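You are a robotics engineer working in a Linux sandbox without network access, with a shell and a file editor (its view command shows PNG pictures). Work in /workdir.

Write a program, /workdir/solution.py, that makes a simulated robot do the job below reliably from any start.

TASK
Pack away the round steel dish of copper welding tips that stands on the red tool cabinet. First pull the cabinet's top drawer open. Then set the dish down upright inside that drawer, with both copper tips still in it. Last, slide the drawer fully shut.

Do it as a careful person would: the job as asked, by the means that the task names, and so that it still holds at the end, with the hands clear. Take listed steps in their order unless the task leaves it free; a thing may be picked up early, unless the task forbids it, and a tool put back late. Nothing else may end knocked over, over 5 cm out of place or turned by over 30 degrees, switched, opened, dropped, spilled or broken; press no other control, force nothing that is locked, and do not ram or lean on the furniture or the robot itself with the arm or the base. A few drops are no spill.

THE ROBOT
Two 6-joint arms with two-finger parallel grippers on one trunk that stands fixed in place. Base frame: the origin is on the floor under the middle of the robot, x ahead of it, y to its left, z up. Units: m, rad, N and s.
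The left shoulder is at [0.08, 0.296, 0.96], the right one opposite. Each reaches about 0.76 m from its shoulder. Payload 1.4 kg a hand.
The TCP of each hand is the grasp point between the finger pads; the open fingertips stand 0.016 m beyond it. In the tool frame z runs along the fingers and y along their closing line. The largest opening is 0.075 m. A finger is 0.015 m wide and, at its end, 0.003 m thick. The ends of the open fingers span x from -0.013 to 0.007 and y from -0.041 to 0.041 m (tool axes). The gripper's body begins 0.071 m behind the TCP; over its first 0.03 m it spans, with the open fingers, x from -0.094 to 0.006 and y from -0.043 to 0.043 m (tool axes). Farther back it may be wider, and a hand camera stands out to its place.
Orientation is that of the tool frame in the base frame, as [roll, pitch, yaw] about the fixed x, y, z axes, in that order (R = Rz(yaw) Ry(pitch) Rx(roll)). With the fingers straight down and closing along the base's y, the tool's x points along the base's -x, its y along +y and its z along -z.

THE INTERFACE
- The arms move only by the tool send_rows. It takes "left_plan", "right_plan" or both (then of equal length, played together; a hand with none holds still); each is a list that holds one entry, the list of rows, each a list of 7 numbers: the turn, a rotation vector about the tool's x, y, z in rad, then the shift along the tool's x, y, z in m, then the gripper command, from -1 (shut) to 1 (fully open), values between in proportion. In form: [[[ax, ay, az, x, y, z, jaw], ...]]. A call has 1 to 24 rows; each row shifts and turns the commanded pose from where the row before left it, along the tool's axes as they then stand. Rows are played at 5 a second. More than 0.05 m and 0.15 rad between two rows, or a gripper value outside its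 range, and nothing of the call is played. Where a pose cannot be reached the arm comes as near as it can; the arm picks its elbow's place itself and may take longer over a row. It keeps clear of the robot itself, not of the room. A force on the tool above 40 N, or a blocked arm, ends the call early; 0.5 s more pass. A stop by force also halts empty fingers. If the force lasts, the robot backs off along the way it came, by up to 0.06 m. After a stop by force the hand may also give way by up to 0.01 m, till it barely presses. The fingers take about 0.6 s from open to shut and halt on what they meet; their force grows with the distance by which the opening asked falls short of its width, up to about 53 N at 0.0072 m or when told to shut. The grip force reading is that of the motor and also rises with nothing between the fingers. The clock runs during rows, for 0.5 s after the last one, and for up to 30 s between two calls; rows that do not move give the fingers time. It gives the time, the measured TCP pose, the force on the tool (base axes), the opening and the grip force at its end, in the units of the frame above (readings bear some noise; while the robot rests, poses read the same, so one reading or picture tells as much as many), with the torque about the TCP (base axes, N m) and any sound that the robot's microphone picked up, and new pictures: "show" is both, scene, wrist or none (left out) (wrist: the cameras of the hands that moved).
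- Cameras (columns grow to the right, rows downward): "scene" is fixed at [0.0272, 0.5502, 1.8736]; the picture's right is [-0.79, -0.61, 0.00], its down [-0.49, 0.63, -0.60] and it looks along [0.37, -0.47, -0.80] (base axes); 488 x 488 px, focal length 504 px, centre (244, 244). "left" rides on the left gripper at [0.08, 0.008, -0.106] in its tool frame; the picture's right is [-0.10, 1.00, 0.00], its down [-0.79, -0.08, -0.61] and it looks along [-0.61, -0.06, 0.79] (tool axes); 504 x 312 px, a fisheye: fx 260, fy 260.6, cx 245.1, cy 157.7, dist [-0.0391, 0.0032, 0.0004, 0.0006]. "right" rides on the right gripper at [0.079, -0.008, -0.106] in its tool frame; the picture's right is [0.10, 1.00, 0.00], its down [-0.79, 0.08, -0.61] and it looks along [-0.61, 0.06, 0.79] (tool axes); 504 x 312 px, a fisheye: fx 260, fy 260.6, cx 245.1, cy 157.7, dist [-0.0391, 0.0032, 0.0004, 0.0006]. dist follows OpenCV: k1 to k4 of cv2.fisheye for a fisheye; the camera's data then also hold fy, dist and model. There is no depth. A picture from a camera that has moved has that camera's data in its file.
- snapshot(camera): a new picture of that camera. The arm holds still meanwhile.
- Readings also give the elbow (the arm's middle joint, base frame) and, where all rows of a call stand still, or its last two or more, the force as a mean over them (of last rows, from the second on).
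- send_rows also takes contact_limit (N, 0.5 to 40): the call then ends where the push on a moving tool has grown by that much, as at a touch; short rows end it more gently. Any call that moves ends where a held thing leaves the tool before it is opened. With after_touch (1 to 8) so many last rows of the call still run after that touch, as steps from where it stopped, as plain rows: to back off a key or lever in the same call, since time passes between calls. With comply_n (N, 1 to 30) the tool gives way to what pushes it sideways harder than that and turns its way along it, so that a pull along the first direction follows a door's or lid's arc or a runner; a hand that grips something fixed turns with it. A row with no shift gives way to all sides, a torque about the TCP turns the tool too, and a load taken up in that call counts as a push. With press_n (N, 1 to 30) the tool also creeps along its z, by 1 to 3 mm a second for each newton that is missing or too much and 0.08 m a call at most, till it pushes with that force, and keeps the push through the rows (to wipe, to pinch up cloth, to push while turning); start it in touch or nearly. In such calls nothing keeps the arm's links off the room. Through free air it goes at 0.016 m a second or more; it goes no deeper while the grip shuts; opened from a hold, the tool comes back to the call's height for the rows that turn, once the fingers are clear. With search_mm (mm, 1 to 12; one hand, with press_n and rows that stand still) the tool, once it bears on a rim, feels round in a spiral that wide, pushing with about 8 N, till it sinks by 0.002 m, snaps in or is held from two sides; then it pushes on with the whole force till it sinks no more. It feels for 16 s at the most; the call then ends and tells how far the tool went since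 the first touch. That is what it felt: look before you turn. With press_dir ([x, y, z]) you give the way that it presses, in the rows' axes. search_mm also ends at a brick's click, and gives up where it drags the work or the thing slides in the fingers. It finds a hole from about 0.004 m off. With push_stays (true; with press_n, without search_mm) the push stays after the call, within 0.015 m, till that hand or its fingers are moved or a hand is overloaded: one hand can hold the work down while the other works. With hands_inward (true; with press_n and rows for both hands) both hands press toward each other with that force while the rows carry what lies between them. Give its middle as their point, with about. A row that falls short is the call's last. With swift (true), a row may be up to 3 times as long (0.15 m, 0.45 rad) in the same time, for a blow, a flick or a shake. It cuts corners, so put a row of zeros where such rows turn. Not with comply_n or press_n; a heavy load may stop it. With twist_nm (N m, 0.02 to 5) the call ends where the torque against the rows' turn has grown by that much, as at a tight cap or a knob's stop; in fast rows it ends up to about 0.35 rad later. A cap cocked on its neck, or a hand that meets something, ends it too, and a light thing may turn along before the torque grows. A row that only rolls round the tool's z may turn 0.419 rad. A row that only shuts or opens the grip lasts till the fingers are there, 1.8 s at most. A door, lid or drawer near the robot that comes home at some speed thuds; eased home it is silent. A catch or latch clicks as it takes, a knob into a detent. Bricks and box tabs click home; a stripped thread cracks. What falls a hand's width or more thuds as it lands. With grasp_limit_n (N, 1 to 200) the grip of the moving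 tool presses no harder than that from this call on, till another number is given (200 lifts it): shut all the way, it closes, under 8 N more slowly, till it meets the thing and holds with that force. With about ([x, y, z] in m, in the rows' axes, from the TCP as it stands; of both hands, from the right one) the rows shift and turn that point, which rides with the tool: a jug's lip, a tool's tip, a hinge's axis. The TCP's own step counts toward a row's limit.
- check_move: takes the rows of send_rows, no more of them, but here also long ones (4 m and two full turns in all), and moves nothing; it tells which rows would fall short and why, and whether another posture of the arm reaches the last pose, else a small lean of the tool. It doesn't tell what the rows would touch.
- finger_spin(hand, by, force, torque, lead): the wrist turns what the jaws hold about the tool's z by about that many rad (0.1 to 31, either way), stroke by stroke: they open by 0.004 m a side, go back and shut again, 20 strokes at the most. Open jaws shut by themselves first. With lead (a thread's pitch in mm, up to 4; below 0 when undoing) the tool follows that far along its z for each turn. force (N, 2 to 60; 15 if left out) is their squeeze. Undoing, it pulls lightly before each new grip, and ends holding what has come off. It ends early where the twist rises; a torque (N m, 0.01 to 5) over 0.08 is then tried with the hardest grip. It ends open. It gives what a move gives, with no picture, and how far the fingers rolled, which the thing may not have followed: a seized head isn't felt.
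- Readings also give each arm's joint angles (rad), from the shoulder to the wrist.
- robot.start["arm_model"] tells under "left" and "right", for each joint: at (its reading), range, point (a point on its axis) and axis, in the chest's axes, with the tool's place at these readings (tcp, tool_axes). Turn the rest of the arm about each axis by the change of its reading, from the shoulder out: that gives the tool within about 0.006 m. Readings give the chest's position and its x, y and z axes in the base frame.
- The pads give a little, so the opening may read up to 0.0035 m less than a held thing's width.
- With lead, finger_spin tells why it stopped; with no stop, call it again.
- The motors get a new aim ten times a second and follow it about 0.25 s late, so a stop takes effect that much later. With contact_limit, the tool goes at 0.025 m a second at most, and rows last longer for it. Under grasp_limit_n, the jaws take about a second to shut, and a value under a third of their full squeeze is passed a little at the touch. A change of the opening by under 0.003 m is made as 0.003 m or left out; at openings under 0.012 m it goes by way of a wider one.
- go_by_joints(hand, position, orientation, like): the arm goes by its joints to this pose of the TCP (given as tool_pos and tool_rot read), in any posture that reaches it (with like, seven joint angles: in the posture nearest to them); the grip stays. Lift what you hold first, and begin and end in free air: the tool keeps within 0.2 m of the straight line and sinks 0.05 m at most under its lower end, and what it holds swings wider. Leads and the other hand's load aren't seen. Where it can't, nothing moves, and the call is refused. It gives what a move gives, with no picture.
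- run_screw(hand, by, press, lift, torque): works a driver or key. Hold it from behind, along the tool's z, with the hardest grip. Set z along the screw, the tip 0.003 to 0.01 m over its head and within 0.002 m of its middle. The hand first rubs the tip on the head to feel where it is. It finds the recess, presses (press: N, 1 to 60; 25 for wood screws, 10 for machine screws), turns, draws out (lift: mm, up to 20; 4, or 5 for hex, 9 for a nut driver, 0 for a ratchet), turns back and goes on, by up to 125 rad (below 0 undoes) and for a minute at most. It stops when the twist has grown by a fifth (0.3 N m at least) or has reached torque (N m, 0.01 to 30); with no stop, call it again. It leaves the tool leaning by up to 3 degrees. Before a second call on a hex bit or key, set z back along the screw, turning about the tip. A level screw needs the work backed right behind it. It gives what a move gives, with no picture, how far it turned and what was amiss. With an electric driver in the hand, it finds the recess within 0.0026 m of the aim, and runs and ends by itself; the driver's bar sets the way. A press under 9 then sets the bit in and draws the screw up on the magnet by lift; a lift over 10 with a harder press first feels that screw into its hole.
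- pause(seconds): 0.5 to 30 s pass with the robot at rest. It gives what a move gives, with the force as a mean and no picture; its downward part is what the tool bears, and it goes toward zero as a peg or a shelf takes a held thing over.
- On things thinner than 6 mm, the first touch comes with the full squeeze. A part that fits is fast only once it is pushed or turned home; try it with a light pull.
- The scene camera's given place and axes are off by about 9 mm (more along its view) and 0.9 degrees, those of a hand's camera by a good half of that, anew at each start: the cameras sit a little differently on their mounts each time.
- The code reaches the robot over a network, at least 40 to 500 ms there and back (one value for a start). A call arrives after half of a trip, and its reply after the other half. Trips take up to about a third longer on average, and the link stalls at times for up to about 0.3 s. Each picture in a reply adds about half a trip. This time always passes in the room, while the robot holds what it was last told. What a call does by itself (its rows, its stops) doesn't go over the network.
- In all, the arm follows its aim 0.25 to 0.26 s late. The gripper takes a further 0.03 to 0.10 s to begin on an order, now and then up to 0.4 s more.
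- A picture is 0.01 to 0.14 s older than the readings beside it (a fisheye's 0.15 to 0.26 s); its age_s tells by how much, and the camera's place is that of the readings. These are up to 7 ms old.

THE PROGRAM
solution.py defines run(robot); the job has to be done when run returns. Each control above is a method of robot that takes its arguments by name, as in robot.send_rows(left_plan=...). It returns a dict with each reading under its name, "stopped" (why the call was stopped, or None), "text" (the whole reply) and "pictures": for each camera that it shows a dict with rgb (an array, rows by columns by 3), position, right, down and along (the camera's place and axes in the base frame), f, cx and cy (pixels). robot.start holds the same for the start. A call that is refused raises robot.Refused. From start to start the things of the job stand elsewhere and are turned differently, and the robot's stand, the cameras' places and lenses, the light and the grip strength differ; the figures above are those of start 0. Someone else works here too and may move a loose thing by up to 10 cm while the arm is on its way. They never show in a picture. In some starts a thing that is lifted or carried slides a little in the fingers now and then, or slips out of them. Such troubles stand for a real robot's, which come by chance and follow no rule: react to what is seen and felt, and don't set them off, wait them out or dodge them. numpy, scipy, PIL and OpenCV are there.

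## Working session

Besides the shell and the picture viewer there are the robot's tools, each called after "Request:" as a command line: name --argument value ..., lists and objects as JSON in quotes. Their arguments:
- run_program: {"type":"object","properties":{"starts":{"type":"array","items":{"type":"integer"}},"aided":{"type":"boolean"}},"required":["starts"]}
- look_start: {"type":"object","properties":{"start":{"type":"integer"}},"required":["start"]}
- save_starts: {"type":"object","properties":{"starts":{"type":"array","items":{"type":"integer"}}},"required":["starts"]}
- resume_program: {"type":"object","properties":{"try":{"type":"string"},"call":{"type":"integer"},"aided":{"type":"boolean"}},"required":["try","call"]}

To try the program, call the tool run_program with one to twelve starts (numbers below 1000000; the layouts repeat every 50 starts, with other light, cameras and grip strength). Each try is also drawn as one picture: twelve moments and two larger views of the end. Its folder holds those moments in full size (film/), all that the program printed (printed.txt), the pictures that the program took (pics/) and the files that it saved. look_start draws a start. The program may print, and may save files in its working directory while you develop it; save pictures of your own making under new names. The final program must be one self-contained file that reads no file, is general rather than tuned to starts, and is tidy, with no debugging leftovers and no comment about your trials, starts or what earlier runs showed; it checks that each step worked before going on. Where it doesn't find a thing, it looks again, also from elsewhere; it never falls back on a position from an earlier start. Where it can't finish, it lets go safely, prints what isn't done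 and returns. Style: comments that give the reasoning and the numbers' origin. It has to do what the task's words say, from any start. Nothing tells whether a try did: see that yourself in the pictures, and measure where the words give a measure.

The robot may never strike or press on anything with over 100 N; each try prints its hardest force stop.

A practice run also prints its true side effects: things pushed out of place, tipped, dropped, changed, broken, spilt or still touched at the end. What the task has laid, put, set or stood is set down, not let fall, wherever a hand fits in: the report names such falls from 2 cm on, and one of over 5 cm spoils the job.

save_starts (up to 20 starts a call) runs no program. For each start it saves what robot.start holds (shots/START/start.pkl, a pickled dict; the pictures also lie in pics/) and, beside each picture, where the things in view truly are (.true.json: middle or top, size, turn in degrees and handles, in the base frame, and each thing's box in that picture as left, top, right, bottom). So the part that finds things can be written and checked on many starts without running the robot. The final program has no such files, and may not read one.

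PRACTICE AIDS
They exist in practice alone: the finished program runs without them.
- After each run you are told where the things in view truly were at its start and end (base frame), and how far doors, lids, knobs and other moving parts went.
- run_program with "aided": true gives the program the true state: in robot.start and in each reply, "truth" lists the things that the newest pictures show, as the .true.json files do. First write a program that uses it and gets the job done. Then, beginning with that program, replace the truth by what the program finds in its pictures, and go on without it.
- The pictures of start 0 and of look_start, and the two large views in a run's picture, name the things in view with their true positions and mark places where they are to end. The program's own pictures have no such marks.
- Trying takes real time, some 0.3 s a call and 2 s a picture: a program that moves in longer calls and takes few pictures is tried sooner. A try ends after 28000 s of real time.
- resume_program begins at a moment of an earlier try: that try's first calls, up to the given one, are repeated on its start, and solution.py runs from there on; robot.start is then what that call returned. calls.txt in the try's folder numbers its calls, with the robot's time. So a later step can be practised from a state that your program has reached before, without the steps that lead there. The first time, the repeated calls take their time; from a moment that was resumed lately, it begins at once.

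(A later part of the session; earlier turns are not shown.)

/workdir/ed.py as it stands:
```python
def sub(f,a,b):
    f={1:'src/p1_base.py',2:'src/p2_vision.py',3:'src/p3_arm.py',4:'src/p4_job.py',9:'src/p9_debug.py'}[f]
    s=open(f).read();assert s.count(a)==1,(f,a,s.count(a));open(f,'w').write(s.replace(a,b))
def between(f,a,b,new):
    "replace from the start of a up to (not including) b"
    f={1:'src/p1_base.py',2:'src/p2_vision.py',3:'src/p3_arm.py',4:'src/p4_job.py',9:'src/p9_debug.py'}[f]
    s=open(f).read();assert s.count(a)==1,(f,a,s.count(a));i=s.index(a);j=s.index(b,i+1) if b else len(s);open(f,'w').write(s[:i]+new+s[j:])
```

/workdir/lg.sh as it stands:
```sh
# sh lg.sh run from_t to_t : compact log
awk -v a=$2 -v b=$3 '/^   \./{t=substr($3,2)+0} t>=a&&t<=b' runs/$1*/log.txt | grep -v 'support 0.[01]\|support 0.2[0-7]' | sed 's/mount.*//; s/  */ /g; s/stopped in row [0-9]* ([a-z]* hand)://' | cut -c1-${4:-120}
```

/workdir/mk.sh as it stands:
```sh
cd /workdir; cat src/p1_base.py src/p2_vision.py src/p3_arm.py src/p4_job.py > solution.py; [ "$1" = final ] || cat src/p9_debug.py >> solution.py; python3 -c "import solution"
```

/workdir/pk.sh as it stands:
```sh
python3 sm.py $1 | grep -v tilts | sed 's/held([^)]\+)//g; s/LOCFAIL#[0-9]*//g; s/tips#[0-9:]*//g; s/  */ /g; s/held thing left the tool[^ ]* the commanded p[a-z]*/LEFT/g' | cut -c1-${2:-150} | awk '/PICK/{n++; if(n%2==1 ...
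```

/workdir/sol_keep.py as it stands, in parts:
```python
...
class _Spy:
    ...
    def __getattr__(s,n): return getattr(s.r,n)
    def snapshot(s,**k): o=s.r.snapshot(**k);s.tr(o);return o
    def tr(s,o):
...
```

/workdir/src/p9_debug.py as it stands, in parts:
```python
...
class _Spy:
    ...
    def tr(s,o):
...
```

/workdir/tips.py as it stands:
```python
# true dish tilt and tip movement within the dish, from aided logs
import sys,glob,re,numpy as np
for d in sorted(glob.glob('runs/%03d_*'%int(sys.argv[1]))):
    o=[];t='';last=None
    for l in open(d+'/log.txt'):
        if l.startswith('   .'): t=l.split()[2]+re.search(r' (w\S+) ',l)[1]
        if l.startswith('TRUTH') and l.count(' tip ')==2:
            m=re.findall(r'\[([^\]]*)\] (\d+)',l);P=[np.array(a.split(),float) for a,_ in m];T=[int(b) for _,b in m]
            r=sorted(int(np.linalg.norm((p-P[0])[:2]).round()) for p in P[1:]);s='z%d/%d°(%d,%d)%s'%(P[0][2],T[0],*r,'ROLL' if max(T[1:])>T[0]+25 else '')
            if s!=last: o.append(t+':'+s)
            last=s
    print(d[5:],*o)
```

Request:
run_program --starts '[350,351,359,363,367,413,409,463]' --aided true

```text
start 350: the program crashed; ended at 14 s after 5 calls; force stops 0; side effects: none; picture: runs/058_start350/film.png
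truly, at the start (base frame, m): top tool cabinet drawer middle [0.708, 0.241, 0.872], slid to 0.0 (shut 0.0, open 0.375); steel parts dish middle [0.74, 0.203, 0.981], turned -45.0 degrees; sanding block middle [0.552, 0.368, 0.975], turned 45.0 degrees; second tool cabinet drawer middle [0.708, 0.241, 0.779], slid to 0.0 (shut 0.0, open 0.375); vice handle middle [0.733, -0.568, 0.928], turned to 0.0 degrees (shut 0.0, open 8640.0); new contact tip middle [0.726, 0.217, 0.977], turned -45.0 degrees; parts bin middle [0.262, 0.685, 0.86], turned -49.0 degrees
truly, at the end (base frame, m): top tool cabinet drawer middle [0.708, 0.241, 0.872], slid to 0.0 (shut 0.0, open 0.375); steel parts dish middle [0.74, 0.203, 0.981], turned -45.0 degrees; new contact tip middle [0.754, 0.189, 0.977], turned -45.0 degrees; sanding block middle [0.552, 0.368, 0.975], turned 45.0 degrees; new contact tip middle [0.726, 0.217, 0.977], turned -45.0 degrees; second tool cabinet drawer middle [0.708, 0.241, 0.779], slid to 0.0 (shut 0.0, open 0.375); third tool cabinet drawer middle [0.708, 0.241, 0.685], slid to 0.0 (shut 0.0, open 0.375); fourth tool cabinet drawer middle [0.708, 0.241, 0.592], slid to 0.0 (shut 0.0, open 0.375)
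truly, parts that move: top tool cabinet drawer slides from 0 (shut) to 375 (open) mm: 0 at the start, 0 to 0 on the way, 0 at the end; second tool cabinet drawer slides from 0 (shut) to 375 (open) mm: 0 at the start, 0 to 0 on the way, 0 at the end; vice handle turns from 0 (shut) to 8640 (open) degrees: 0 at the start, 0 to 0 on the way, 0 at the end; third tool cabinet drawer slides from 0 (shut) to 375 (open) mm: 0 at the start, 0 to 0 on the way, 0 at the end; fourth tool cabinet drawer slides from 0 (shut) to 375 (open) mm: 0 at the start, 0 to 0 on the way, 0 at the end
Traceback (most recent call last):
  File "solution.py", line 1415, in run
    try: _run(_Spy(robot))
         ~~~~^^^^^^^^^^^^^
  File "solution.py", line 1330, in run
    step()
    ~~~~^^
  File "solution.py", line 1075, in open_drawer
    self.take_pull(self.travel_goal())
    ~~~~~~~~~~~~~~^^^^^^^^^^^^^^^^^^^^
  File "solution.py", line 1033, in take_pull
    if arm.locate(arm.snapshot(), self.room.opened):
                  ~~~~~~~~~~~~^^
  File "solution.py", line 1354, in g
    r=f(*a,**k);after(r,*a,**k);return r
  File "solution.py", line 706, in snapshot
    view = View(self.robot.snapshot(camera=self.side)["pictures"][self.side])
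                ~~~~~~~~~~~~~~~~~~~^^^^^^^^^^^^^^^^^^
  File "solution.py", line 1392, in snapshot
    def snapshot(s,**k): o=s.r.snapshot(**k);s.tr(o);s.t=o['time'];s.c=_tm.process_time();return o
                                                         ~^^^^^^^^
KeyError: 'time'

start 351: the program crashed; ended at 14 s after 5 calls; force stops 0; side effects: none; picture: runs/058_start351/film.png
truly, at the start (base frame, m): top tool cabinet drawer middle [0.821, -0.13, 0.872], slid to 0.0 (shut 0.0, open 0.375); steel parts dish middle [0.814, -0.18, 0.981], turned -90.0 degrees; vice jaw middle [0.441, -0.72, 0.912], slid to 0.0 (shut 0.0, open 0.096)
truly, at the end (base frame, m): top tool cabinet drawer middle [0.821, -0.13, 0.872], slid to 0.0 (shut 0.0, open 0.375); steel parts dish middle [0.814, -0.18, 0.981], turned -90.0 degrees; second tool cabinet drawer middle [0.821, -0.13, 0.779], slid to 0.0 (shut 0.0, open 0.375); sanding block middle [0.8, 0.07, 0.975], turned 0.0 degrees; third tool cabinet drawer middle [0.821, -0.13, 0.685], slid to 0.0 (shut 0.0, open 0.375); fourth tool cabinet drawer middle [0.821, -0.13, 0.592], slid to 0.0 (shut 0.0, open 0.375)
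truly, parts that move: top tool cabinet drawer slides from 0 (shut) to 375 (open) mm: 0 at the start, 0 to 0 on the way, 0 at the end; vice jaw slides from 0 (shut) to 96 (open) mm: 0 at the start, 0 to 0 on the way, 0 at the end; second tool cabinet drawer slides from 0 (shut) to 375 (open) mm: 0 at the start, 0 to 0 on the way, 0 at the end; third tool cabinet drawer slides from 0 (shut) to 375 (open) mm: 0 at the start, 0 to 0 on the way, 0 at the end; fourth tool cabinet drawer slides from 0 (shut) to 375 (open) mm: 0 at the start, 0 to 0 on the way, 0 at the end
Traceback (most recent call last):
  File "solution.py", line 1415, in run
    try: _run(_Spy(robot))
         ~~~~^^^^^^^^^^^^^
  File "solution.py", line 1330, in run
    step()
    ~~~~^^
  File "solution.py", line 1075, in open_drawer
    self.take_pull(self.travel_goal())
    ~~~~~~~~~~~~~~^^^^^^^^^^^^^^^^^^^^
  File "solution.py", line 1033, in take_pull
    if arm.locate(arm.snapshot(), self.room.opened):
                  ~~~~~~~~~~~~^^
  File "solution.py", line 1354, in g
    r=f(*a,**k);after(r,*a,**k);return r
  File "solution.py", line 706, in snapshot
    view = View(self.robot.snapshot(camera=self.side)["pictures"][self.side])
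                ~~~~~~~~~~~~~~~~~~~^^^^^^^^^^^^^^^^^^
  File "solution.py", line 1392, in snapshot
    def snapshot(s,**k): o=s.r.snapshot(**k);s.tr(o);s.t=o['time'];s.c=_tm.process_time();return o
                                                         ~^^^^^^^^
KeyError: 'time'

start 359: the program crashed; ended at 15 s after 5 calls; force stops 0; side effects: none; picture: runs/058_start359/film.png
truly, at the start (base frame, m): top tool cabinet drawer middle [0.814, 0.206, 0.872], slid to 0.0 (shut 0.0, open 0.375); steel parts dish middle [0.787, 0.161, 0.981], turned -45.0 degrees; parts bin middle [0.368, 0.65, 0.86], turned -49.0 degrees; sanding block middle [0.658, 0.332, 0.975], turned 45.0 degrees
truly, at the end (base frame, m): top tool cabinet drawer middle [0.814, 0.206, 0.872], slid to 0.0 (shut 0.0, open 0.375); steel parts dish middle [0.787, 0.161, 0.981], turned -45.0 degrees; new contact tip middle [0.773, 0.175, 0.977], turned -45.0 degrees; new contact tip middle [0.801, 0.146, 0.977], turned -45.0 degrees; sanding block middle [0.658, 0.332, 0.975], turned 45.0 degrees; second tool cabinet drawer middle [0.814, 0.206, 0.779], slid to 0.0 (shut 0.0, open 0.375); third tool cabinet drawer middle [0.814, 0.206, 0.685], slid to 0.0 (shut 0.0, open 0.375); fourth tool cabinet drawer middle [0.814, 0.206, 0.592], slid to 0.0 (shut 0.0, open 0.375); parts bin middle [0.368, 0.65, 0.86], turned -49.0 degrees
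truly, parts that move: top tool cabinet drawer slides from 0 (shut) to 375 (open) mm: 0 at the start, 0 to 0 on the way, 0 at the end; second tool cabinet drawer slides from 0 (shut) to 375 (open) mm: 0 at the start, 0 to 0 on the way, 0 at the end; third tool cabinet drawer slides from 0 (shut) to 375 (open) mm: 0 at the start, 0 to 0 on the way, 0 at the end; fourth tool cabinet drawer slides from 0 (shut) to 375 (open) mm: 0 at the start, 0 to 0 on the way, 0 at the end
Traceback (most recent call last):
  File "solution.py", line 1415, in run
    try: _run(_Spy(robot))
         ~~~~^^^^^^^^^^^^^
  File "solution.py", line 1330, in run
    step()
    ~~~~^^
  File "solution.py", line 1075, in open_drawer
    self.take_pull(self.travel_goal())
    ~~~~~~~~~~~~~~^^^^^^^^^^^^^^^^^^^^
  File "solution.py", line 1033, in take_pull
    if arm.locate(arm.snapshot(), self.room.opened):
                  ~~~~~~~~~~~~^^
  File "solution.py", line 1354, in g
    r=f(*a,**k);after(r,*a,**k);return r
  File "solution.py", line 706, in snapshot
    view = View(self.robot.snapshot(camera=self.side)["pictures"][self.side])
                ~~~~~~~~~~~~~~~~~~~^^^^^^^^^^^^^^^^^^
  File "solution.py", line 1392, in snapshot
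    def snapshot(s,**k): o=s.r.snapshot(**k);s.tr(o);s.t=o['time'];s.c=_tm.process_time();return o
                                                         ~^^^^^^^^
KeyError: 'time'

start 363: the program crashed; ended at 14 s after 5 calls; force stops 0; side effects: none; picture: runs/058_start363/film.png
truly, at the start (base frame, m): top tool cabinet drawer middle [0.743, 0.135, 0.872], slid to 0.0 (shut 0.0, open 0.375); steel parts dish middle [0.796, 0.117, 0.981], turned -45.0 degrees; sanding block middle [0.587, 0.262, 0.975], turned 45.0 degrees; parts bin middle [0.297, 0.579, 0.86], turned -49.0 degrees
truly, at the end (base frame, m): top tool cabinet drawer middle [0.743, 0.135, 0.872], slid to 0.0 (shut 0.0, open 0.375); steel parts dish middle [0.796, 0.117, 0.981], turned -45.0 degrees; sanding block middle [0.587, 0.262, 0.975], turned 45.0 degrees; new contact tip middle [0.782, 0.132, 0.977], turned -45.0 degrees; second tool cabinet drawer middle [0.743, 0.135, 0.779], slid to 0.0 (shut 0.0, open 0.375); new contact tip middle [0.81, 0.103, 0.977], turned -45.0 degrees; third tool cabinet drawer middle [0.743, 0.135, 0.685], slid to 0.0 (shut 0.0, open 0.375); fourth tool cabinet drawer middle [0.743, 0.135, 0.592], slid to 0.0 (shut 0.0, open 0.375); parts bin middle [0.297, 0.579, 0.86], turned -49.0 degrees
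truly, parts that move: top tool cabinet drawer slides from 0 (shut) to 375 (open) mm: 0 at the start, 0 to 0 on the way, 0 at the end; second tool cabinet drawer slides from 0 (shut) to 375 (open) mm: 0 at the start, 0 to 0 on the way, 0 at the end; third tool cabinet drawer slides from 0 (shut) to 375 (open) mm: 0 at the start, 0 to 0 on the way, 0 at the end; fourth tool cabinet drawer slides from 0 (shut) to 375 (open) mm: 0 at the start, 0 to 0 on the way, 0 at the end
Traceback (most recent call last):
  File "solution.py", line 1415, in run
    try: _run(_Spy(robot))
         ~~~~^^^^^^^^^^^^^
  File "solution.py", line 1330, in run
    step()
    ~~~~^^
  File "solution.py", line 1075, in open_drawer
    self.take_pull(self.travel_goal())
    ~~~~~~~~~~~~~~^^^^^^^^^^^^^^^^^^^^
  File "solution.py", line 1033, in take_pull
    if arm.locate(arm.snapshot(), self.room.opened):
                  ~~~~~~~~~~~~^^
  File "solution.py", line 1354, in g
    r=f(*a,**k);after(r,*a,**k);return r
  File "solution.py", line 706, in snapshot
    view = View(self.robot.snapshot(camera=self.side)["pictures"][self.side])
                ~~~~~~~~~~~~~~~~~~~^^^^^^^^^^^^^^^^^^
  File "solution.py", line 1392, in snapshot
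    def snapshot(s,**k): o=s.r.snapshot(**k);s.tr(o);s.t=o['time'];s.c=_tm.process_time();return o
                                                         ~^^^^^^^^
KeyError: 'time'

start 367: the program crashed; ended at 15 s after 5 calls; force stops 0; side effects: none; picture: runs/058_start367/film.png
truly, at the start (base frame, m): top tool cabinet drawer middle [0.814, 0.206, 0.872], slid to 0.0 (shut 0.0, open 0.375); steel parts dish middle [0.781, 0.167, 0.981], turned -45.0 degrees; sanding block middle [0.658, 0.332, 0.975], turned 45.0 degrees; parts bin middle [0.368, 0.65, 0.86], turned -49.0 degrees
truly, at the end (base frame, m): top tool cabinet drawer middle [0.814, 0.206, 0.872], slid to 0.0 (shut 0.0, open 0.375); steel parts dish middle [0.781, 0.167, 0.981], turned -45.0 degrees; new contact tip middle [0.767, 0.181, 0.977], turned -45.0 degrees; new contact tip middle [0.795, 0.153, 0.977], turned -45.0 degrees; second tool cabinet drawer middle [0.814, 0.206, 0.779], slid to 0.0 (shut 0.0, open 0.375); sanding block middle [0.658, 0.332, 0.975], turned 45.0 degrees; third tool cabinet drawer middle [0.814, 0.206, 0.685], slid to 0.0 (shut 0.0, open 0.375); fourth tool cabinet drawer middle [0.814, 0.206, 0.592], slid to 0.0 (shut 0.0, open 0.375); parts bin middle [0.368, 0.65, 0.86], turned -49.0 degrees
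truly, parts that move: top tool cabinet drawer slides from 0 (shut) to 375 (open) mm: 0 at the start, 0 to 0 on the way, 0 at the end; second tool cabinet drawer slides from 0 (shut) to 375 (open) mm: 0 at the start, 0 to 0 on the way, 0 at the end; third tool cabinet drawer slides from 0 (shut) to 375 (open) mm: 0 at the start, 0 to 0 on the way, 0 at the end; fourth tool cabinet drawer slides from 0 (shut) to 375 (open) mm: 0 at the start, 0 to 0 on the way, 0 at the end
Traceback (most recent call last):
  File "solution.py", line 1415, in run
    try: _run(_Spy(robot))
         ~~~~^^^^^^^^^^^^^
  File "solution.py", line 1330, in run
    step()
    ~~~~^^
  File "solution.py", line 1075, in open_drawer
    self.take_pull(self.travel_goal())
    ~~~~~~~~~~~~~~^^^^^^^^^^^^^^^^^^^^
  File "solution.py", line 1033, in take_pull
    if arm.locate(arm.snapshot(), self.room.opened):
                  ~~~~~~~~~~~~^^
  File "solution.py", line 1354, in g
    r=f(*a,**k);after(r,*a,**k);return r
  File "solution.py", line 706, in snapshot
    view = View(self.robot.snapshot(camera=self.side)["pictures"][self.side])
                ~~~~~~~~~~~~~~~~~~~^^^^^^^^^^^^^^^^^^
  File "solution.py", line 1392, in snapshot
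    def snapshot(s,**k): o=s.r.snapshot(**k);s.tr(o);s.t=o['time'];s.c=_tm.process_time();return o
                                                         ~^^^^^^^^
KeyError: 'time'

start 413: the program crashed; ended at 14 s after 5 calls; force stops 0; side effects: none; picture: runs/058_start413/film.png
truly, at the start (base frame, m): top tool cabinet drawer middle [0.743, 0.135, 0.872], slid to 0.0 (shut 0.0, open 0.375); steel parts dish middle [0.796, 0.117, 0.981], turned -45.0 degrees; sanding block middle [0.587, 0.262, 0.975], turned 45.0 degrees; parts bin middle [0.297, 0.579, 0.86], turned -49.0 degrees
truly, at the end (base frame, m): top tool cabinet drawer middle [0.743, 0.135, 0.872], slid to 0.0 (shut 0.0, open 0.375); steel parts dish middle [0.796, 0.117, 0.981], turned -45.0 degrees; sanding block middle [0.587, 0.262, 0.975], turned 45.0 degrees; new contact tip middle [0.782, 0.132, 0.977], turned -45.0 degrees; new contact tip middle [0.81, 0.103, 0.977], turned -45.0 degrees; second tool cabinet drawer middle [0.743, 0.135, 0.779], slid to 0.0 (shut 0.0, open 0.375); third tool cabinet drawer middle [0.743, 0.135, 0.685], slid to 0.0 (shut 0.0, open 0.375); fourth tool cabinet drawer middle [0.743, 0.135, 0.592], slid to 0.0 (shut 0.0, open 0.375); parts bin middle [0.297, 0.579, 0.86], turned -49.0 degrees
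truly, parts that move: top tool cabinet drawer slides from 0 (shut) to 375 (open) mm: 0 at the start, 0 to 0 on the way, 0 at the end; second tool cabinet drawer slides from 0 (shut) to 375 (open) mm: 0 at the start, 0 to 0 on the way, 0 at the end; third tool cabinet drawer slides from 0 (shut) to 375 (open) mm: 0 at the start, 0 to 0 on the way, 0 at the end; fourth tool cabinet drawer slides from 0 (shut) to 375 (open) mm: 0 at the start, 0 to 0 on the way, 0 at the end
Traceback (most recent call last):
  File "solution.py", line 1415, in run
    try: _run(_Spy(robot))
         ~~~~^^^^^^^^^^^^^
  File "solution.py", line 1330, in run
    step()
    ~~~~^^
  File "solution.py", line 1075, in open_drawer
    self.take_pull(self.travel_goal())
    ~~~~~~~~~~~~~~^^^^^^^^^^^^^^^^^^^^
  File "solution.py", line 1033, in take_pull
    if arm.locate(arm.snapshot(), self.room.opened):
                  ~~~~~~~~~~~~^^
  File "solution.py", line 1354, in g
    r=f(*a,**k);after(r,*a,**k);return r
  File "solution.py", line 706, in snapshot
    view = View(self.robot.snapshot(camera=self.side)["pictures"][self.side])
                ~~~~~~~~~~~~~~~~~~~^^^^^^^^^^^^^^^^^^
  File "solution.py", line 1392, in snapshot
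    def snapshot(s,**k): o=s.r.snapshot(**k);s.tr(o);s.t=o['time'];s.c=_tm.process_time();return o
                                                         ~^^^^^^^^
KeyError: 'time'

start 409: the program crashed; ended at 14 s after 5 calls; force stops 0; side effects: none; picture: runs/058_start409/film.png
truly, at the start (base frame, m): top tool cabinet drawer middle [0.814, 0.206, 0.872], slid to 0.0 (shut 0.0, open 0.375); steel parts dish middle [0.787, 0.161, 0.981], turned -45.0 degrees; sanding block middle [0.658, 0.332, 0.975], turned 45.0 degrees; parts bin middle [0.368, 0.65, 0.86], turned -49.0 degrees
truly, at the end (base frame, m): top tool cabinet drawer middle [0.814, 0.206, 0.872], slid to 0.0 (shut 0.0, open 0.375); steel parts dish middle [0.787, 0.161, 0.981], turned -45.0 degrees; new contact tip middle [0.773, 0.175, 0.977], turned -45.0 degrees; new contact tip middle [0.801, 0.146, 0.977], turned -45.0 degrees; second tool cabinet drawer middle [0.814, 0.206, 0.779], slid to 0.0 (shut 0.0, open 0.375); sanding block middle [0.658, 0.332, 0.975], turned 45.0 degrees; third tool cabinet drawer middle [0.814, 0.206, 0.685], slid to 0.0 (shut 0.0, open 0.375); fourth tool cabinet drawer middle [0.814, 0.206, 0.592], slid to 0.0 (shut 0.0, open 0.375); parts bin middle [0.368, 0.65, 0.86], turned -49.0 degrees
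truly, parts that move: top tool cabinet drawer slides from 0 (shut) to 375 (open) mm: 0 at the start, 0 to 0 on the way, 0 at the end; second tool cabinet drawer slides from 0 (shut) to 375 (open) mm: 0 at the start, 0 to 0 on the way, 0 at the end; third tool cabinet drawer slides from 0 (shut) to 375 (open) mm: 0 at the start, 0 to 0 on the way, 0 at the end; fourth tool cabinet drawer slides from 0 (shut) to 375 (open) mm: 0 at the start, 0 to 0 on the way, 0 at the end
Traceback (most recent call last):
  File "solution.py", line 1415, in run
    try: _run(_Spy(robot))
         ~~~~^^^^^^^^^^^^^
  File "solution.py", line 1330, in run
    step()
    ~~~~^^
  File "solution.py", line 1075, in open_drawer
    self.take_pull(self.travel_goal())
    ~~~~~~~~~~~~~~^^^^^^^^^^^^^^^^^^^^
  File "solution.py", line 1033, in take_pull
    if arm.locate(arm.snapshot(), self.room.opened):
                  ~~~~~~~~~~~~^^
  File "solution.py", line 1354, in g
    r=f(*a,**k);after(r,*a,**k);return r
  File "solution.py", line 706, in snapshot
    view = View(self.robot.snapshot(camera=self.side)["pictures"][self.side])
                ~~~~~~~~~~~~~~~~~~~^^^^^^^^^^^^^^^^^^
  File "solution.py", line 1392, in snapshot
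    def snapshot(s,**k): o=s.r.snapshot(**k);s.tr(o);s.t=o['time'];s.c=_tm.process_time();return o
                                                         ~^^^^^^^^
KeyError: 'time'

start 463: the program crashed; ended at 13 s after 5 calls; force stops 0; side effects: none; picture: runs/058_start463/film.png
truly, at the start (base frame, m): top tool cabinet drawer middle [0.743, 0.135, 0.872], slid to 0.0 (shut 0.0, open 0.375); steel parts dish middle [0.796, 0.117, 0.981], turned -45.0 degrees; sanding block middle [0.587, 0.262, 0.975], turned 45.0 degrees; parts bin middle [0.297, 0.579, 0.86], turned -49.0 degrees
truly, at the end (base frame, m): top tool cabinet drawer middle [0.743, 0.135, 0.872], slid to 0.0 (shut 0.0, open 0.375); steel parts dish middle [0.796, 0.117, 0.981], turned -45.0 degrees; sanding block middle [0.587, 0.262, 0.975], turned 45.0 degrees; new contact tip middle [0.782, 0.132, 0.977], turned -45.0 degrees; new contact tip middle [0.81, 0.103, 0.977], turned -45.0 degrees; second tool cabinet drawer middle [0.743, 0.135, 0.779], slid to 0.0 (shut 0.0, open 0.375); third tool cabinet drawer middle [0.743, 0.135, 0.685], slid to 0.0 (shut 0.0, open 0.375); fourth tool cabinet drawer middle [0.743, 0.135, 0.592], slid to 0.0 (shut 0.0, open 0.375); parts bin middle [0.297, 0.579, 0.86], turned -49.0 degrees
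truly, parts that move: top tool cabinet drawer slides from 0 (shut) to 375 (open) mm: 0 at the start, 0 to 0 on the way, 0 at the end; second tool cabinet drawer slides from 0 (shut) to 375 (open) mm: 0 at the start, 0 to 0 on the way, 0 at the end; third tool cabinet drawer slides from 0 (shut) to 375 (open) mm: 0 at the start, 0 to 0 on the way, 0 at the end; fourth tool cabinet drawer slides from 0 (shut) to 375 (open) mm: 0 at the start, 0 to 0 on the way, 0 at the end
Traceback (most recent call last):
  File "solution.py", line 1415, in run
    try: _run(_Spy(robot))
         ~~~~^^^^^^^^^^^^^
  File "solution.py", line 1330, in run
    step()
    ~~~~^^
  File "solution.py", line 1075, in open_drawer
    self.take_pull(self.travel_goal())
    ~~~~~~~~~~~~~~^^^^^^^^^^^^^^^^^^^^
  File "solution.py", line 1033, in take_pull
    if arm.locate(arm.snapshot(), self.room.opened):
                  ~~~~~~~~~~~~^^
  File "solution.py", line 1354, in g
    r=f(*a,**k);after(r,*a,**k);return r
  File "solution.py", line 706, in snapshot
    view = View(self.robot.snapshot(camera=self.side)["pictures"][self.side])
                ~~~~~~~~~~~~~~~~~~~^^^^^^^^^^^^^^^^^^
  File "solution.py", line 1392, in snapshot
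    def snapshot(s,**k): o=s.r.snapshot(**k);s.tr(o);s.t=o['time'];s.c=_tm.process_time();return o
                                                         ~^^^^^^^^
KeyError: 'time'
```

```bash
cd /workdir && python3 - <<'E'
from ed import *
sub(9,"s.tr(o);s.t=o['time'];s.c=_tm.process_time();return o","s.tr(o);return o")
E
sh mk.sh
```

```text
(no output)
```

Request:
run_program --starts '[363]' --aided true

```text
start 363: the program ran to its end; ended at 173 s after 118 calls; force stops 0; side effects: none; picture: runs/059_start363/film.png
truly, at the start (base frame, m): top tool cabinet drawer middle [0.743, 0.135, 0.872], slid to 0.0 (shut 0.0, open 0.375); steel parts dish middle [0.796, 0.117, 0.981], turned -45.0 degrees; sanding block middle [0.587, 0.262, 0.975], turned 45.0 degrees; parts bin middle [0.297, 0.579, 0.86], turned -49.0 degrees
truly, at the end (base frame, m): top tool cabinet drawer middle [0.743, 0.135, 0.872], slid to 0.0 (shut 0.0, open 0.375); steel parts dish middle [0.725, 0.163, 0.873], turned -62.0 degrees; sanding block middle [0.587, 0.262, 0.975], turned 45.0 degrees; new contact tip middle [0.715, 0.179, 0.87], turned -65.0 degrees; new contact tip middle [0.732, 0.145, 0.87], turned -62.0 degrees
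truly, parts that move: top tool cabinet drawer slides from 0 (shut) to 375 (open) mm: 0 at the start, 0 to 270 on the way, 0 at the end; second tool cabinet drawer slides from 0 (shut) to 375 (open) mm: 0 at the start, 0 to 0 on the way, 0 at the end; third tool cabinet drawer slides from 0 (shut) to 375 (open) mm: 0 at the start, 0 to 0 on the way, 0 at the end; fourth tool cabinet drawer slides from 0 (shut) to 375 (open) mm: 0 at the start, 0 to 0 on the way, 0 at the end
Done: the dish stands in the shut top drawer with both tips in it.
```

Request:
run_program --starts '[350,351,359,367,413,409,463]' --aided true

```text
start 350: the program ran to its end; ended at 252 s after 172 calls; force stops 0; side effects: tip was pushed out of place; picture: runs/060_start350/film.png
truly, at the start (base frame, m): top tool cabinet drawer middle [0.708, 0.241, 0.872], slid to 0.0 (shut 0.0, open 0.375); steel parts dish middle [0.74, 0.203, 0.981], turned -45.0 degrees; sanding block middle [0.552, 0.368, 0.975], turned 45.0 degrees; second tool cabinet drawer middle [0.708, 0.241, 0.779], slid to 0.0 (shut 0.0, open 0.375); vice handle middle [0.733, -0.568, 0.928], turned to 0.0 degrees (shut 0.0, open 8640.0); new contact tip middle [0.726, 0.217, 0.977], turned -45.0 degrees; parts bin middle [0.262, 0.685, 0.86], turned -49.0 degrees
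truly, at the end (base frame, m): top tool cabinet drawer middle [0.708, 0.241, 0.872], slid to 0.0 (shut 0.0, open 0.375); steel parts dish middle [0.721, 0.253, 0.873], turned -66.0 degrees; sanding block middle [0.552, 0.368, 0.975], turned 45.0 degrees; new contact tip middle [0.67, 0.254, 0.87], turned -89.0 degrees; new contact tip middle [0.685, 0.283, 0.869], turned -108.0 degrees
truly, parts that move: top tool cabinet drawer slides from 0 (shut) to 375 (open) mm: 0 at the start, 0 to 271.8 on the way, 0 at the end; second tool cabinet drawer slides from 0 (shut) to 375 (open) mm: 0 at the start, 0 to 0 on the way, 0 at the end; vice handle turns from 0 (shut) to 8640 (open) degrees: 0 at the start, 0 to 0 on the way, 0 at the end; third tool cabinet drawer slides from 0 (shut) to 375 (open) mm: 0 at the start, 0 to 0 on the way, 0 at the end; fourth tool cabinet drawer slides from 0 (shut) to 375 (open) mm: 0 at the start, 0 to 0 on the way, 0 at the end
Done: the dish stands in the shut top drawer with both tips in it.

start 351: the program ran to its end; ended at 203 s after 132 calls; force stops 0; side effects: none; picture: runs/060_start351/film.png
truly, at the start (base frame, m): top tool cabinet drawer middle [0.821, -0.13, 0.872], slid to 0.0 (shut 0.0, open 0.375); steel parts dish middle [0.814, -0.18, 0.981], turned -90.0 degrees; vice jaw middle [0.441, -0.72, 0.912], slid to 0.0 (shut 0.0, open 0.096)
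truly, at the end (base frame, m): top tool cabinet drawer middle [0.821, -0.13, 0.872], slid to 0.0 (shut 0.0, open 0.375); steel parts dish middle [0.841, -0.043, 0.873], turned -43.0 degrees
truly, parts that move: top tool cabinet drawer slides from 0 (shut) to 375 (open) mm: 0 at the start, 0 to 267.8 on the way, 0 at the end; vice jaw slides from 0 (shut) to 96 (open) mm: 0 at the start, 0 to 0 on the way, 0 at the end; second tool cabinet drawer slides from 0 (shut) to 375 (open) mm: 0 at the start, 0 to 0 on the way, 0 at the end; third tool cabinet drawer slides from 0 (shut) to 375 (open) mm: 0 at the start, 0 to 0 on the way, 0 at the end; fourth tool cabinet drawer slides from 0 (shut) to 375 (open) mm: 0 at the start, 0 to 0 on the way, 0 at the end
Done: the dish stands in the shut top drawer with both tips in it.

start 359: the program ran to its end; ended at 166 s after 111 calls; force stops 0; side effects: none; picture: runs/060_start359/film.png
truly, at the start (base frame, m): top tool cabinet drawer middle [0.814, 0.206, 0.872], slid to 0.0 (shut 0.0, open 0.375); steel parts dish middle [0.787, 0.161, 0.981], turned -45.0 degrees; parts bin middle [0.368, 0.65, 0.86], turned -49.0 degrees; sanding block middle [0.658, 0.332, 0.975], turned 45.0 degrees
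truly, at the end (base frame, m): top tool cabinet drawer middle [0.814, 0.206, 0.872], slid to -0.0 (shut 0.0, open 0.375); steel parts dish middle [0.797, 0.244, 0.873], turned -64.0 degrees; sanding block middle [0.658, 0.332, 0.975], turned 45.0 degrees
truly, parts that move: top tool cabinet drawer slides from 0 (shut) to 375 (open) mm: 0 at the start, 0 to 271.3 on the way, -0 at the end; second tool cabinet drawer slides from 0 (shut) to 375 (open) mm: 0 at the start, 0 to 0 on the way, 0 at the end; third tool cabinet drawer slides from 0 (shut) to 375 (open) mm: 0 at the start, 0 to 0 on the way, 0 at the end; fourth tool cabinet drawer slides from 0 (shut) to 375 (open) mm: 0 at the start, 0 to 0 on the way, 0 at the end
Done: the dish stands in the shut top drawer with both tips in it.

start 367: the program ran to its end; ended at 190 s after 113 calls; force stops 0; side effects: none; picture: runs/060_start367/film.png
truly, at the start (base frame, m): top tool cabinet drawer middle [0.814, 0.206, 0.872], slid to 0.0 (shut 0.0, open 0.375); steel parts dish middle [0.781, 0.167, 0.981], turned -45.0 degrees; sanding block middle [0.658, 0.332, 0.975], turned 45.0 degrees; parts bin middle [0.368, 0.65, 0.86], turned -49.0 degrees
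truly, at the end (base frame, m): top tool cabinet drawer middle [0.814, 0.206, 0.872], slid to -0.0 (shut 0.0, open 0.375); steel parts dish middle [0.771, 0.272, 0.873], turned -71.0 degrees; sanding block middle [0.658, 0.332, 0.975], turned 45.0 degrees
truly, parts that move: top tool cabinet drawer slides from 0 (shut) to 375 (open) mm: 0 at the start, 0 to 273.8 on the way, -0 at the end; second tool cabinet drawer slides from 0 (shut) to 375 (open) mm: 0 at the start, 0 to 0 on the way, 0 at the end; third tool cabinet drawer slides from 0 (shut) to 375 (open) mm: 0 at the start, 0 to 0 on the way, 0 at the end; fourth tool cabinet drawer slides from 0 (shut) to 375 (open) mm: 0 at the start, 0 to 0 on the way, 0 at the end
Done: the dish stands in the shut top drawer with both tips in it.

start 413: the program ran to its end; ended at 175 s after 116 calls; force stops 0; side effects: none; picture: runs/060_start413/film.png
truly, at the start (base frame, m): top tool cabinet drawer middle [0.743, 0.135, 0.872], slid to 0.0 (shut 0.0, open 0.375); steel parts dish middle [0.796, 0.117, 0.981], turned -45.0 degrees; sanding block middle [0.587, 0.262, 0.975], turned 45.0 degrees; parts bin middle [0.297, 0.579, 0.86], turned -49.0 degrees
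truly, at the end (base frame, m): top tool cabinet drawer middle [0.743, 0.135, 0.872], slid to 0.0 (shut 0.0, open 0.375); steel parts dish middle [0.731, 0.167, 0.873], turned -60.0 degrees; sanding block middle [0.587, 0.262, 0.975], turned 45.0 degrees; new contact tip middle [0.722, 0.184, 0.87], turned -60.0 degrees; new contact tip middle [0.739, 0.15, 0.87], turned -61.0 degrees
truly, parts that move: top tool cabinet drawer slides from 0 (shut) to 375 (open) mm: 0 at the start, 0 to 269.9 on the way, 0 at the end; second tool cabinet drawer slides from 0 (shut) to 375 (open) mm: 0 at the start, 0 to 0 on the way, 0 at the end; third tool cabinet drawer slides from 0 (shut) to 375 (open) mm: 0 at the start, 0 to 0 on the way, 0 at the end; fourth tool cabinet drawer slides from 0 (shut) to 375 (open) mm: 0 at the start, 0 to 0 on the way, 0 at the end
Done: the dish stands in the shut top drawer with both tips in it.

start 409: the program ran to its end; ended at 171 s after 114 calls; force stops 0; side effects: none; picture: runs/060_start409/film.png
truly, at the start (base frame, m): top tool cabinet drawer middle [0.814, 0.206, 0.872], slid to 0.0 (shut 0.0, open 0.375); steel parts dish middle [0.787, 0.161, 0.981], turned -45.0 degrees; sanding block middle [0.658, 0.332, 0.975], turned 45.0 degrees; parts bin middle [0.368, 0.65, 0.86], turned -49.0 degrees
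truly, at the end (base frame, m): top tool cabinet drawer middle [0.814, 0.206, 0.872], slid to -0.0 (shut 0.0, open 0.375); steel parts dish middle [0.797, 0.242, 0.873], turned -71.0 degrees; sanding block middle [0.658, 0.332, 0.975], turned 45.0 degrees
truly, parts that move: top tool cabinet drawer slides from 0 (shut) to 375 (open) mm: 0 at the start, 0 to 271.3 on the way, -0 at the end; second tool cabinet drawer slides from 0 (shut) to 375 (open) mm: 0 at the start, 0 to 0 on the way, 0 at the end; third tool cabinet drawer slides from 0 (shut) to 375 (open) mm: 0 at the start, 0 to 0 on the way, 0 at the end; fourth tool cabinet drawer slides from 0 (shut) to 375 (open) mm: 0 at the start, 0 to 0 on the way, 0 at the end
Done: the dish stands in the shut top drawer with both tips in it.

start 463: the program ran to its end; ended at 163 s after 115 calls; force stops 0; side effects: none; picture: runs/060_start463/film.png
truly, at the start (base frame, m): top tool cabinet drawer middle [0.743, 0.135, 0.872], slid to 0.0 (shut 0.0, open 0.375); steel parts dish middle [0.796, 0.117, 0.981], turned -45.0 degrees; sanding block middle [0.587, 0.262, 0.975], turned 45.0 degrees; parts bin middle [0.297, 0.579, 0.86], turned -49.0 degrees
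truly, at the end (base frame, m): top tool cabinet drawer middle [0.743, 0.135, 0.872], slid to 0.0 (shut 0.0, open 0.375); steel parts dish middle [0.742, 0.157, 0.873], turned -60.0 degrees; sanding block middle [0.587, 0.262, 0.975], turned 45.0 degrees
truly, parts that move: top tool cabinet drawer slides from 0 (shut) to 375 (open) mm: 0 at the start, 0 to 268.7 on the way, 0 at the end; second tool cabinet drawer slides from 0 (shut) to 375 (open) mm: 0 at the start, 0 to 0 on the way, 0 at the end; third tool cabinet drawer slides from 0 (shut) to 375 (open) mm: 0 at the start, 0 to 0 on the way, 0 at the end; fourth tool cabinet drawer slides from 0 (shut) to 375 (open) mm: 0 at the start, 0 to 0 on the way, 0 at the end
Done: the dish stands in the shut top drawer with both tips in it.
```

```bash
cd /workdir && python3 tips.py 60 | cut -c1-420; sh pk.sh 060 110 | cut -c1-400
```

```text
060_start350 t14w75.0:z981/0°(19,20) t64w74.8:z981/0°(19,21) t94w12.8:z983/2°(19,20) t101w12.0:z981/0°(16,20) t149w14.7:z983/2°(51,54)ROLL t163w14.9:z985/5°(50,54)ROLL t169w74.5:z981/0°(46,51)ROLL t199w5.5:z982/2°(46,51)ROLL t202w5.7:z1007/4°(47,52)ROLL t209w5.5:z1014/1°(46,50)ROLL t213w5.5:z956/0°(48,52)ROLL t217w5.5:z897/1°(46,51)ROLL t222w5.5:z873/0°(47,52)ROLL t252w75.0:z873/0°(47,51)ROLL
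060_start351 t44w75.0:z981/0°(20,20) t61w21.6:z981/1°(19,21) t68w21.8:z982/1°(19,20) t79w22.0:z985/1°(20,20) t84w75.0:z981/0°(20,20) t119w10.1:z982/1°(19,20) t124w9.9:z1015/1°(19,21) t133w9.9:z1010/7°(18,21) t137w9.9:z1008/1°(19,21) t140w9.9:z953/1°(19,21) t146w9.9:z894/1°(18,21) t156w9.9:z875/2°(18,21) t163w75.0:z873/0°(19,20)
060_start359 t15w75.0:z981/0°(20,20) t62w20.1:z982/1°(19,20) t76w20.2:z982/2°(19,20) t82w75.0:z981/0°(19,20) t113w8.2:z984/5°(18,20) t117w8.2:z1017/5°(19,20) t123w8.2:z1020/2°(18,21) t128w8.2:z953/1°(18,21) t131w8.2:z898/1°(19,20) t137w8.2:z873/1°(18,20) t142w74.6:z873/0°(19,20)
060_start367 t15w74.9:z981/0°(20,20) t61w17.5:z982/1°(20,21) t70w17.9:z982/2°(19,20) t84w17.9:z984/4°(19,21) t90w74.9:z981/0°(17,19) t127w8.4:z982/2°(15,19) t131w8.0:z1008/1°(16,20) t139w5.3:z1023/9°(16,18) t143w5.3:z1026/1°(14,20) t147w5.3:z962/1°(15,20) t152w5.3:z895/1°(14,20) t158w5.3:z873/0°(14,20)
060_start409 t14w74.9:z981/0°(20,20) t58w20.2:z982/1°(19,20) t77w19.8:z981/0°(19,20) t113w5.8:z989/8°(17,20) t116w5.8:z1019/8°(18,20) t122w5.8:z1019/2°(18,21) t127w5.8:z947/2°(19,20) t131w5.8:z891/2°(17,21) t140w5.8:z874/2°(18,21) t146w74.5:z873/0°(17,20)
060_start413 t14w75.0:z981/0°(20,20) t57w18.7:z983/3°(20,20) t64w19.0:z984/4°(20,20) t78w19.2:z984/4°(19,20) t83w75.0:z981/0°(19,19) t115w4.3:z982/2°(19,19) t118w4.3:z1020/3°(19,20) t119w4.3:z1020/3°(18,21) t124w4.3:z1026/4°(19,20) t128w4.3:z952/2°(19,20) t132w4.3:z898/1°(19,20) t143w4.3:z876/4°(19,20) t149w75.0:z873/0°(19,19)
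060_start463 t13w75.2:z981/0°(20,20) t54w18.8:z982/2°(20,21) t61w19.2:z982/1°(19,20) t74w19.2:z983/3°(20,20) t80w75.2:z981/0°(18,19) t106w4.0:z982/1°(18,19) t110w4.0:z1019/2°(18,19) t116w3.6:z1018/4°(18,19) t121w3.6:z950/1°(18,19) t125w3.6:z894/2°(19,19) t134w3.6:z876/5°(18,20) t140w75.2:z873/0°(18,19)

060_start409 114 calls left az106 flare51 slant0.8 roll-1 DRAG[-18 85] l t73[LEFT  left az157 flare27 slant26.9 roll1 so-0.003 Done
060_start367 113 calls left az113 flare48 slant1.1 roll-1 DRAG[-15 84]  left az164 flare24 slant32.5 roll1 so-0.003 Done
060_start463 115 calls left az113 flare54 slant-5.8 roll-1 DRAG[-82 110]  left az91 flare24 slant-20.6 roll-1 so-0.004 Done
060_start350 172 calls left az127 flare42 slant-1.6 roll1 DRAG[-63 114]  left az134 flare42 slant-1.6 roll1 DRAG[-64 124] l t101[LEFT  left az127 flare42 slant-1.6 roll1 DRAG[-47 100] l t146[LEFT  left az157 flare21 slant20.3 roll1 so-0.004 Done
060_start359 111 calls so-0.004 sup#3:0.27 sup#6:0.32  left az113 flare51 slant0.8 roll-1 DRAG[-16 81]  left az157 flare30 slant27.2 roll1 so-0.004 Done
060_start413 116 calls left az121 flare54 slant0.6 roll-1 DRAG[-81 111]  left az91 flare24 slant-14.7 roll-1 sup#12:0.32 so0.001 Done
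060_start351 132 calls right az-158 flare57 slant6.1 roll1 DRAG[-61 -25]  right az151 flare27 slant-38.8 roll-1 so-0.004 Done
```

```bash
cd /workdir && sh lg.sh 060_start350 44 66 | grep -v tips#; echo ...; sh lg.sh 060_start350 85 104 | grep -v tips#;  echo ...; sh lg.sh 060_start350 138 149 | grep -v tips#
```

```text
 . l t44 d [0 0 0] at [ 96 32 1066] F [-4 5 -3] w75.0 g0 x0.1 sl 11 
TRUTH open 0.2696 dish [158 -49 981] 0 tip [158 -30 977] 0 tip [158 -69 977] 0
locate #8 left True 132 rot [-3.7 -0.3 2.3] pos [-1 -4 10] 
fit_dish #8 [159 -53 960] tilt [-0.9 0.2] support 0.52
fit_dish #8 [159 -53 960] tilt [-0.9 0.2] support 0.53
 . l t47 d [0 0 0] at [ 96 29 1062] F [-7 7 -4] w28.1 g0 x0.9 sl 11 
 . l t49 d [ 11 -11 -48] at [ 105 18 1017] F [ 3 -6 4] w28.1 g0 x0.1 sl 19 
 . l t50 d [0 0 0] at [ 106 19 1017] F [0 0 2] w28.1 g0 x0.2 sl 20 
TRUTH open 0.2699 dish [158 -49 981] 0 tip [158 -30 977] 0 tip [158 -69 977] 0
locate #9 left True 93 rot [-3.6 -0.2 2.3] pos [ 1 -15 8] 
fit_dish #9 [160 -62 958] tilt [0.2 0.6] support 0.47
fit_dish #9 [160 -62 957] tilt [0.1 0.5] support 0.48
 . l t53 d [0 0 0] at [ 108 8 1015] F [ 0 -1 1] w28.1 g0 x0.4 sl 19 
 . l t54 d [ 14 -19 -29] at [121 -8 982] F [-7 8 -3] w28.1 g0 x0.4 sl 13 
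 . l t55 d [ 1 -3 4] at [125 -13 987] F [ 0 1 -1] w28.1 g0 x0.2 sl 11 
 . l t56 d [-3 3 0] at [122 -10 983] F [ 6 -7 3] w28.1 g0 x0.1 sl 12 
 . l t57 d [-1 0 4] at [121 -11 982] F [-5 4 -2] w28.1 g0 x0.2 sl 12 
 . l t58 d [0 0 4] at [121 -9 983] F [-7 8 -4] w28.1 g0 x0.2 sl 14 
 . l t59 d [ 1 -1 4] at [121 -11 995] F [ 0 0 -1] w28.1 g0 x0.2 sl 10 
 . l t60 d [0 0 0] at [121 -11 996] F [-1 1 0] w28.1 g0 x0.1 sl 10 
 . l t62 d [-26 32 75] at [ 97 19 1057] F [ 0 -2 -2] w28.1 g0 x0.2 sl 11 
 . l t62 d [-1 2 13] at [ 93 23 1076] F [-6 6 -7] w28.1 g0 x0.2 sl 10 
 . l t64 d [0 0 0] at [ 92 23 1082] F [ 6 -6 4] w74.8 g0 x0.4 sl 8 
 . l t64 d [0 0 0] at [ 93 24 1081] F [ 1 -1 2] w74.8 g0 x0.2 sl 8 
TRUTH open 0.2705 dish [158 -49 981] 0 tip [158 -30 977] 0 tip [159 -70 977] 0
locate #10 left True 145 rot [-3.5 0.2 2.3] pos [ 0 -4 13] 
fit_dish #10 [158 -53 962] tilt [-0.5 -0. ] support 0.50
fit_dish #10 [158 -53 962] tilt [-0.4 -0. ] support 0.51
plan_pick ('left', 'r64.4 z28.5 az134 flare42.0 twist-4.9 slant-1.6 roll1', 'DRAG[-63 118]')
...
 . l t86 d [0 0 0] at [ 95 -4 1013] F [-1 3 -1] w27.9 g0 x0.4 sl 26 
 . l t88 d [ 18 -16 -27] at [111 -21 982] F [-7 9 -2] w27.9 g0 x0.2 sl 16 
 . l t88 d [2 0 4] at [114 -23 984] F [ 1 -1 1] w27.9 g0 x0.1 sl 17 
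 . l t89 d [-1 3 2] at [115 -21 982] F [ 4 -5 1] w27.9 g0 x0.2 sl 18 
 . l t90 d [-1 1 4] at [114 -21 981] F [ 4 -4 1] w27.9 g0 x0.2 sl 17 
 . l t91 d [-1 0 5] at [113 -19 982] F [-1 0 -2] w27.9 g0 x0.1 sl 17 
 . l t92 d [ 1 -2 4] at [112 -20 987] F [ 4 -6 0] w27.9 g0 x0.2 sl 16 
 . l t94 d [0 0 0] at [111 -17 987] F [ 5 -5 1] w12.8 g4 x1.0 sl 16 
TRUTH open 0.2715 dish [160 -49 983] 2 tip [160 -30 978] 2 tip [160 -69 980] 2
 . l t95 d [0 0 0] at [110 -17 986] F [ 0 -1 0] w12.6 g4 x1.0 sl 16 [' the held thing left the tool; the commanded pose 
 . l t97 d [0 0 0] at [110 -16 984] F [ 5 -6 1] w12.8 g5 x0.2 sl 35 
 . l t98 d [-1 1 31] at [106 -11 986] F [ 9 -11 -1] w13.0 g7 x0.2 sl 38 
 . l t99 d [0 0 9] at [103 -8 987] F [ 2 -3 -4] w13.0 g7 x0.1 sl 39 
 . l t101 d [0 0 9] at [ 99 -4 997] F [ 0 1 -1] w12.0 g0 x1.2 sl 40 [' the held thing left the tool; the commanded pose 
TRUTH open 0.2715 dish [145 -46 981] 0 tip [146 -26 977] 0 tip [143 -62 977] 0
...
 . l t138 d [ 18 -18 -26] at [100 -1 981] F [-9 9 -4] w28.1 g0 x0.3 sl 29 
 . l t139 d [ 4 -2 4] at [106 -3 986] F [-5 6 -3] w28.1 g0 x0.2 sl 27 
 . l t140 d [0 0 0] at [106 -2 983] F [1 0 1] w16.0 g4 x0.9 sl 26 
TRUTH open 0.2716 dish [143 -42 981] 0 tip [145 -22 977] 0 tip [140 -58 977] 0
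 . l t142 d [0 0 0] at [106 -2 983] F [ 1 -2 0] w16.0 g4 x0.5 sl 26 
 . l t143 d [0 0 0] at [106 -4 982] F [ 6 -8 4] w16.2 g6 x0.1 sl 44 
 . l t146 d [-1 1 29] at [100 2 983] F [0 0 0] w14.5 g4 x1.4 sl 48 [' the held thing left the tool; the commanded pose i
 . l t147 d [0 0 9] at [100 2 984] F [-1 0 -2] w14.5 g4 x0.2 sl 47 
 . l t148 d [0 0 9] at [ 99 2 984] F [-4 4 -5] w14.5 g4 x0.3 sl 47 
 . l t149 d [0 0 9] at [ 98 4 986] F [ 3 -3 -3] w14.7 g6 x0.2 sl 47 
TRUTH open 0.2716 dish [141 -36 983] 2 tip [119 10 977] 2 tip [ 93 -11 977] 58
```

```bash
cd /workdir && for d in runs/060_* runs/059_*; do echo "== $d $(awk '/^   \./{for(i=1;i<=NF;i++) if($i~/^x/) print substr($i,2)}' $d/log.txt | sort -n | awk '{a[NR]=$1}END{print a[int(NR/3)]}')"; awk '/^   \./{x=0;w=0;for(i=1;i<=NF;i++){ if($i~/^x[-0-9]/) x=substr($i,2)+0; if($i~/^w[0-9]/) w=substr($i,2)+0}; if(prev&&w<22&&x>px+0.45&&$0!~/d \[0 0 0\]/) {print pl; print $0}; px=x;pl=$0;prev=1;next} {prev=0}' $d/log.txt | sed 's/  */ /g' | cut -c1-100; done; sh lg.sh 060_start367 128 140 | grep '^ \.\|held'
```

```text
== runs/060_start350 0.2
 . l t99 d [0 0 9] at [103 -8 987] F [ 2 -3 -4] w13.0 g7 x0.1 sl 39 
 . l t101 d [0 0 9] at [ 99 -4 997] F [ 0 1 -1] w12.0 g0 x1.2 sl 40 ['stopped in row 1 (left hand): 
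 . l t143 d [0 0 0] at [106 -4 982] F [ 6 -8 4] w16.2 g6 x0.1 sl 44 
 . l t146 d [-1 1 29] at [100 2 983] F [0 0 0] w14.5 g4 x1.4 sl 48 ['stopped in row 3 (left hand): t
== runs/060_start351 0.2
== runs/060_start359 0.1
== runs/060_start367 0.3
== runs/060_start409 0.1
 . l t72 d [ 0 0 -4] at [ 77 122 992] F [-1 1 0] w19.8 g3 x0.1 sl 35 
 . l t73 d [ 0 0 -4] at [ 78 123 988] F [ 0 -1 0] w19.4 g0 x0.8 sl 36 ['stopped in row 1 (left hand)
== runs/060_start413 0.2
== runs/060_start463 0.1
== runs/059_start363 0.1
 . l t129 d [-4 4 50] at [ 25 96 1001] F [ 6 -6 -2] w8.4 g42 x0.7 sl 9 
 . l t131 d [-2 2 26] at [ 21 102 1026] F [ 2 -2 -4] w8.0 g45 x0.3 sl 8 
 . l t132 d [0 0 0] at [ 21 102 1025] F [ 4 -5 -2] w8.0 g46 x0.7 sl 9 
held r70.0 z39.5 az167 flare23.4 twist-11.7 slant34.7 roll1
 . l t137 d [-172 16 9] at [-150 122 1025] F [ 7 -8 0] w8.0 g45 x0.7 sl 26 
 . l t138 d [-3 -4 7] at [-155 121 1035] F [-2 2 -3] w6.5 g36 x0.3 sl 27 
 . l t139 d [0 0 0] at [-155 122 1036] F [-3 3 -5] w5.3 g49 x0.3 sl 27 
held r70.4 z40.3 az162 flare19.5 twist-4.5 slant22.3 roll1
```

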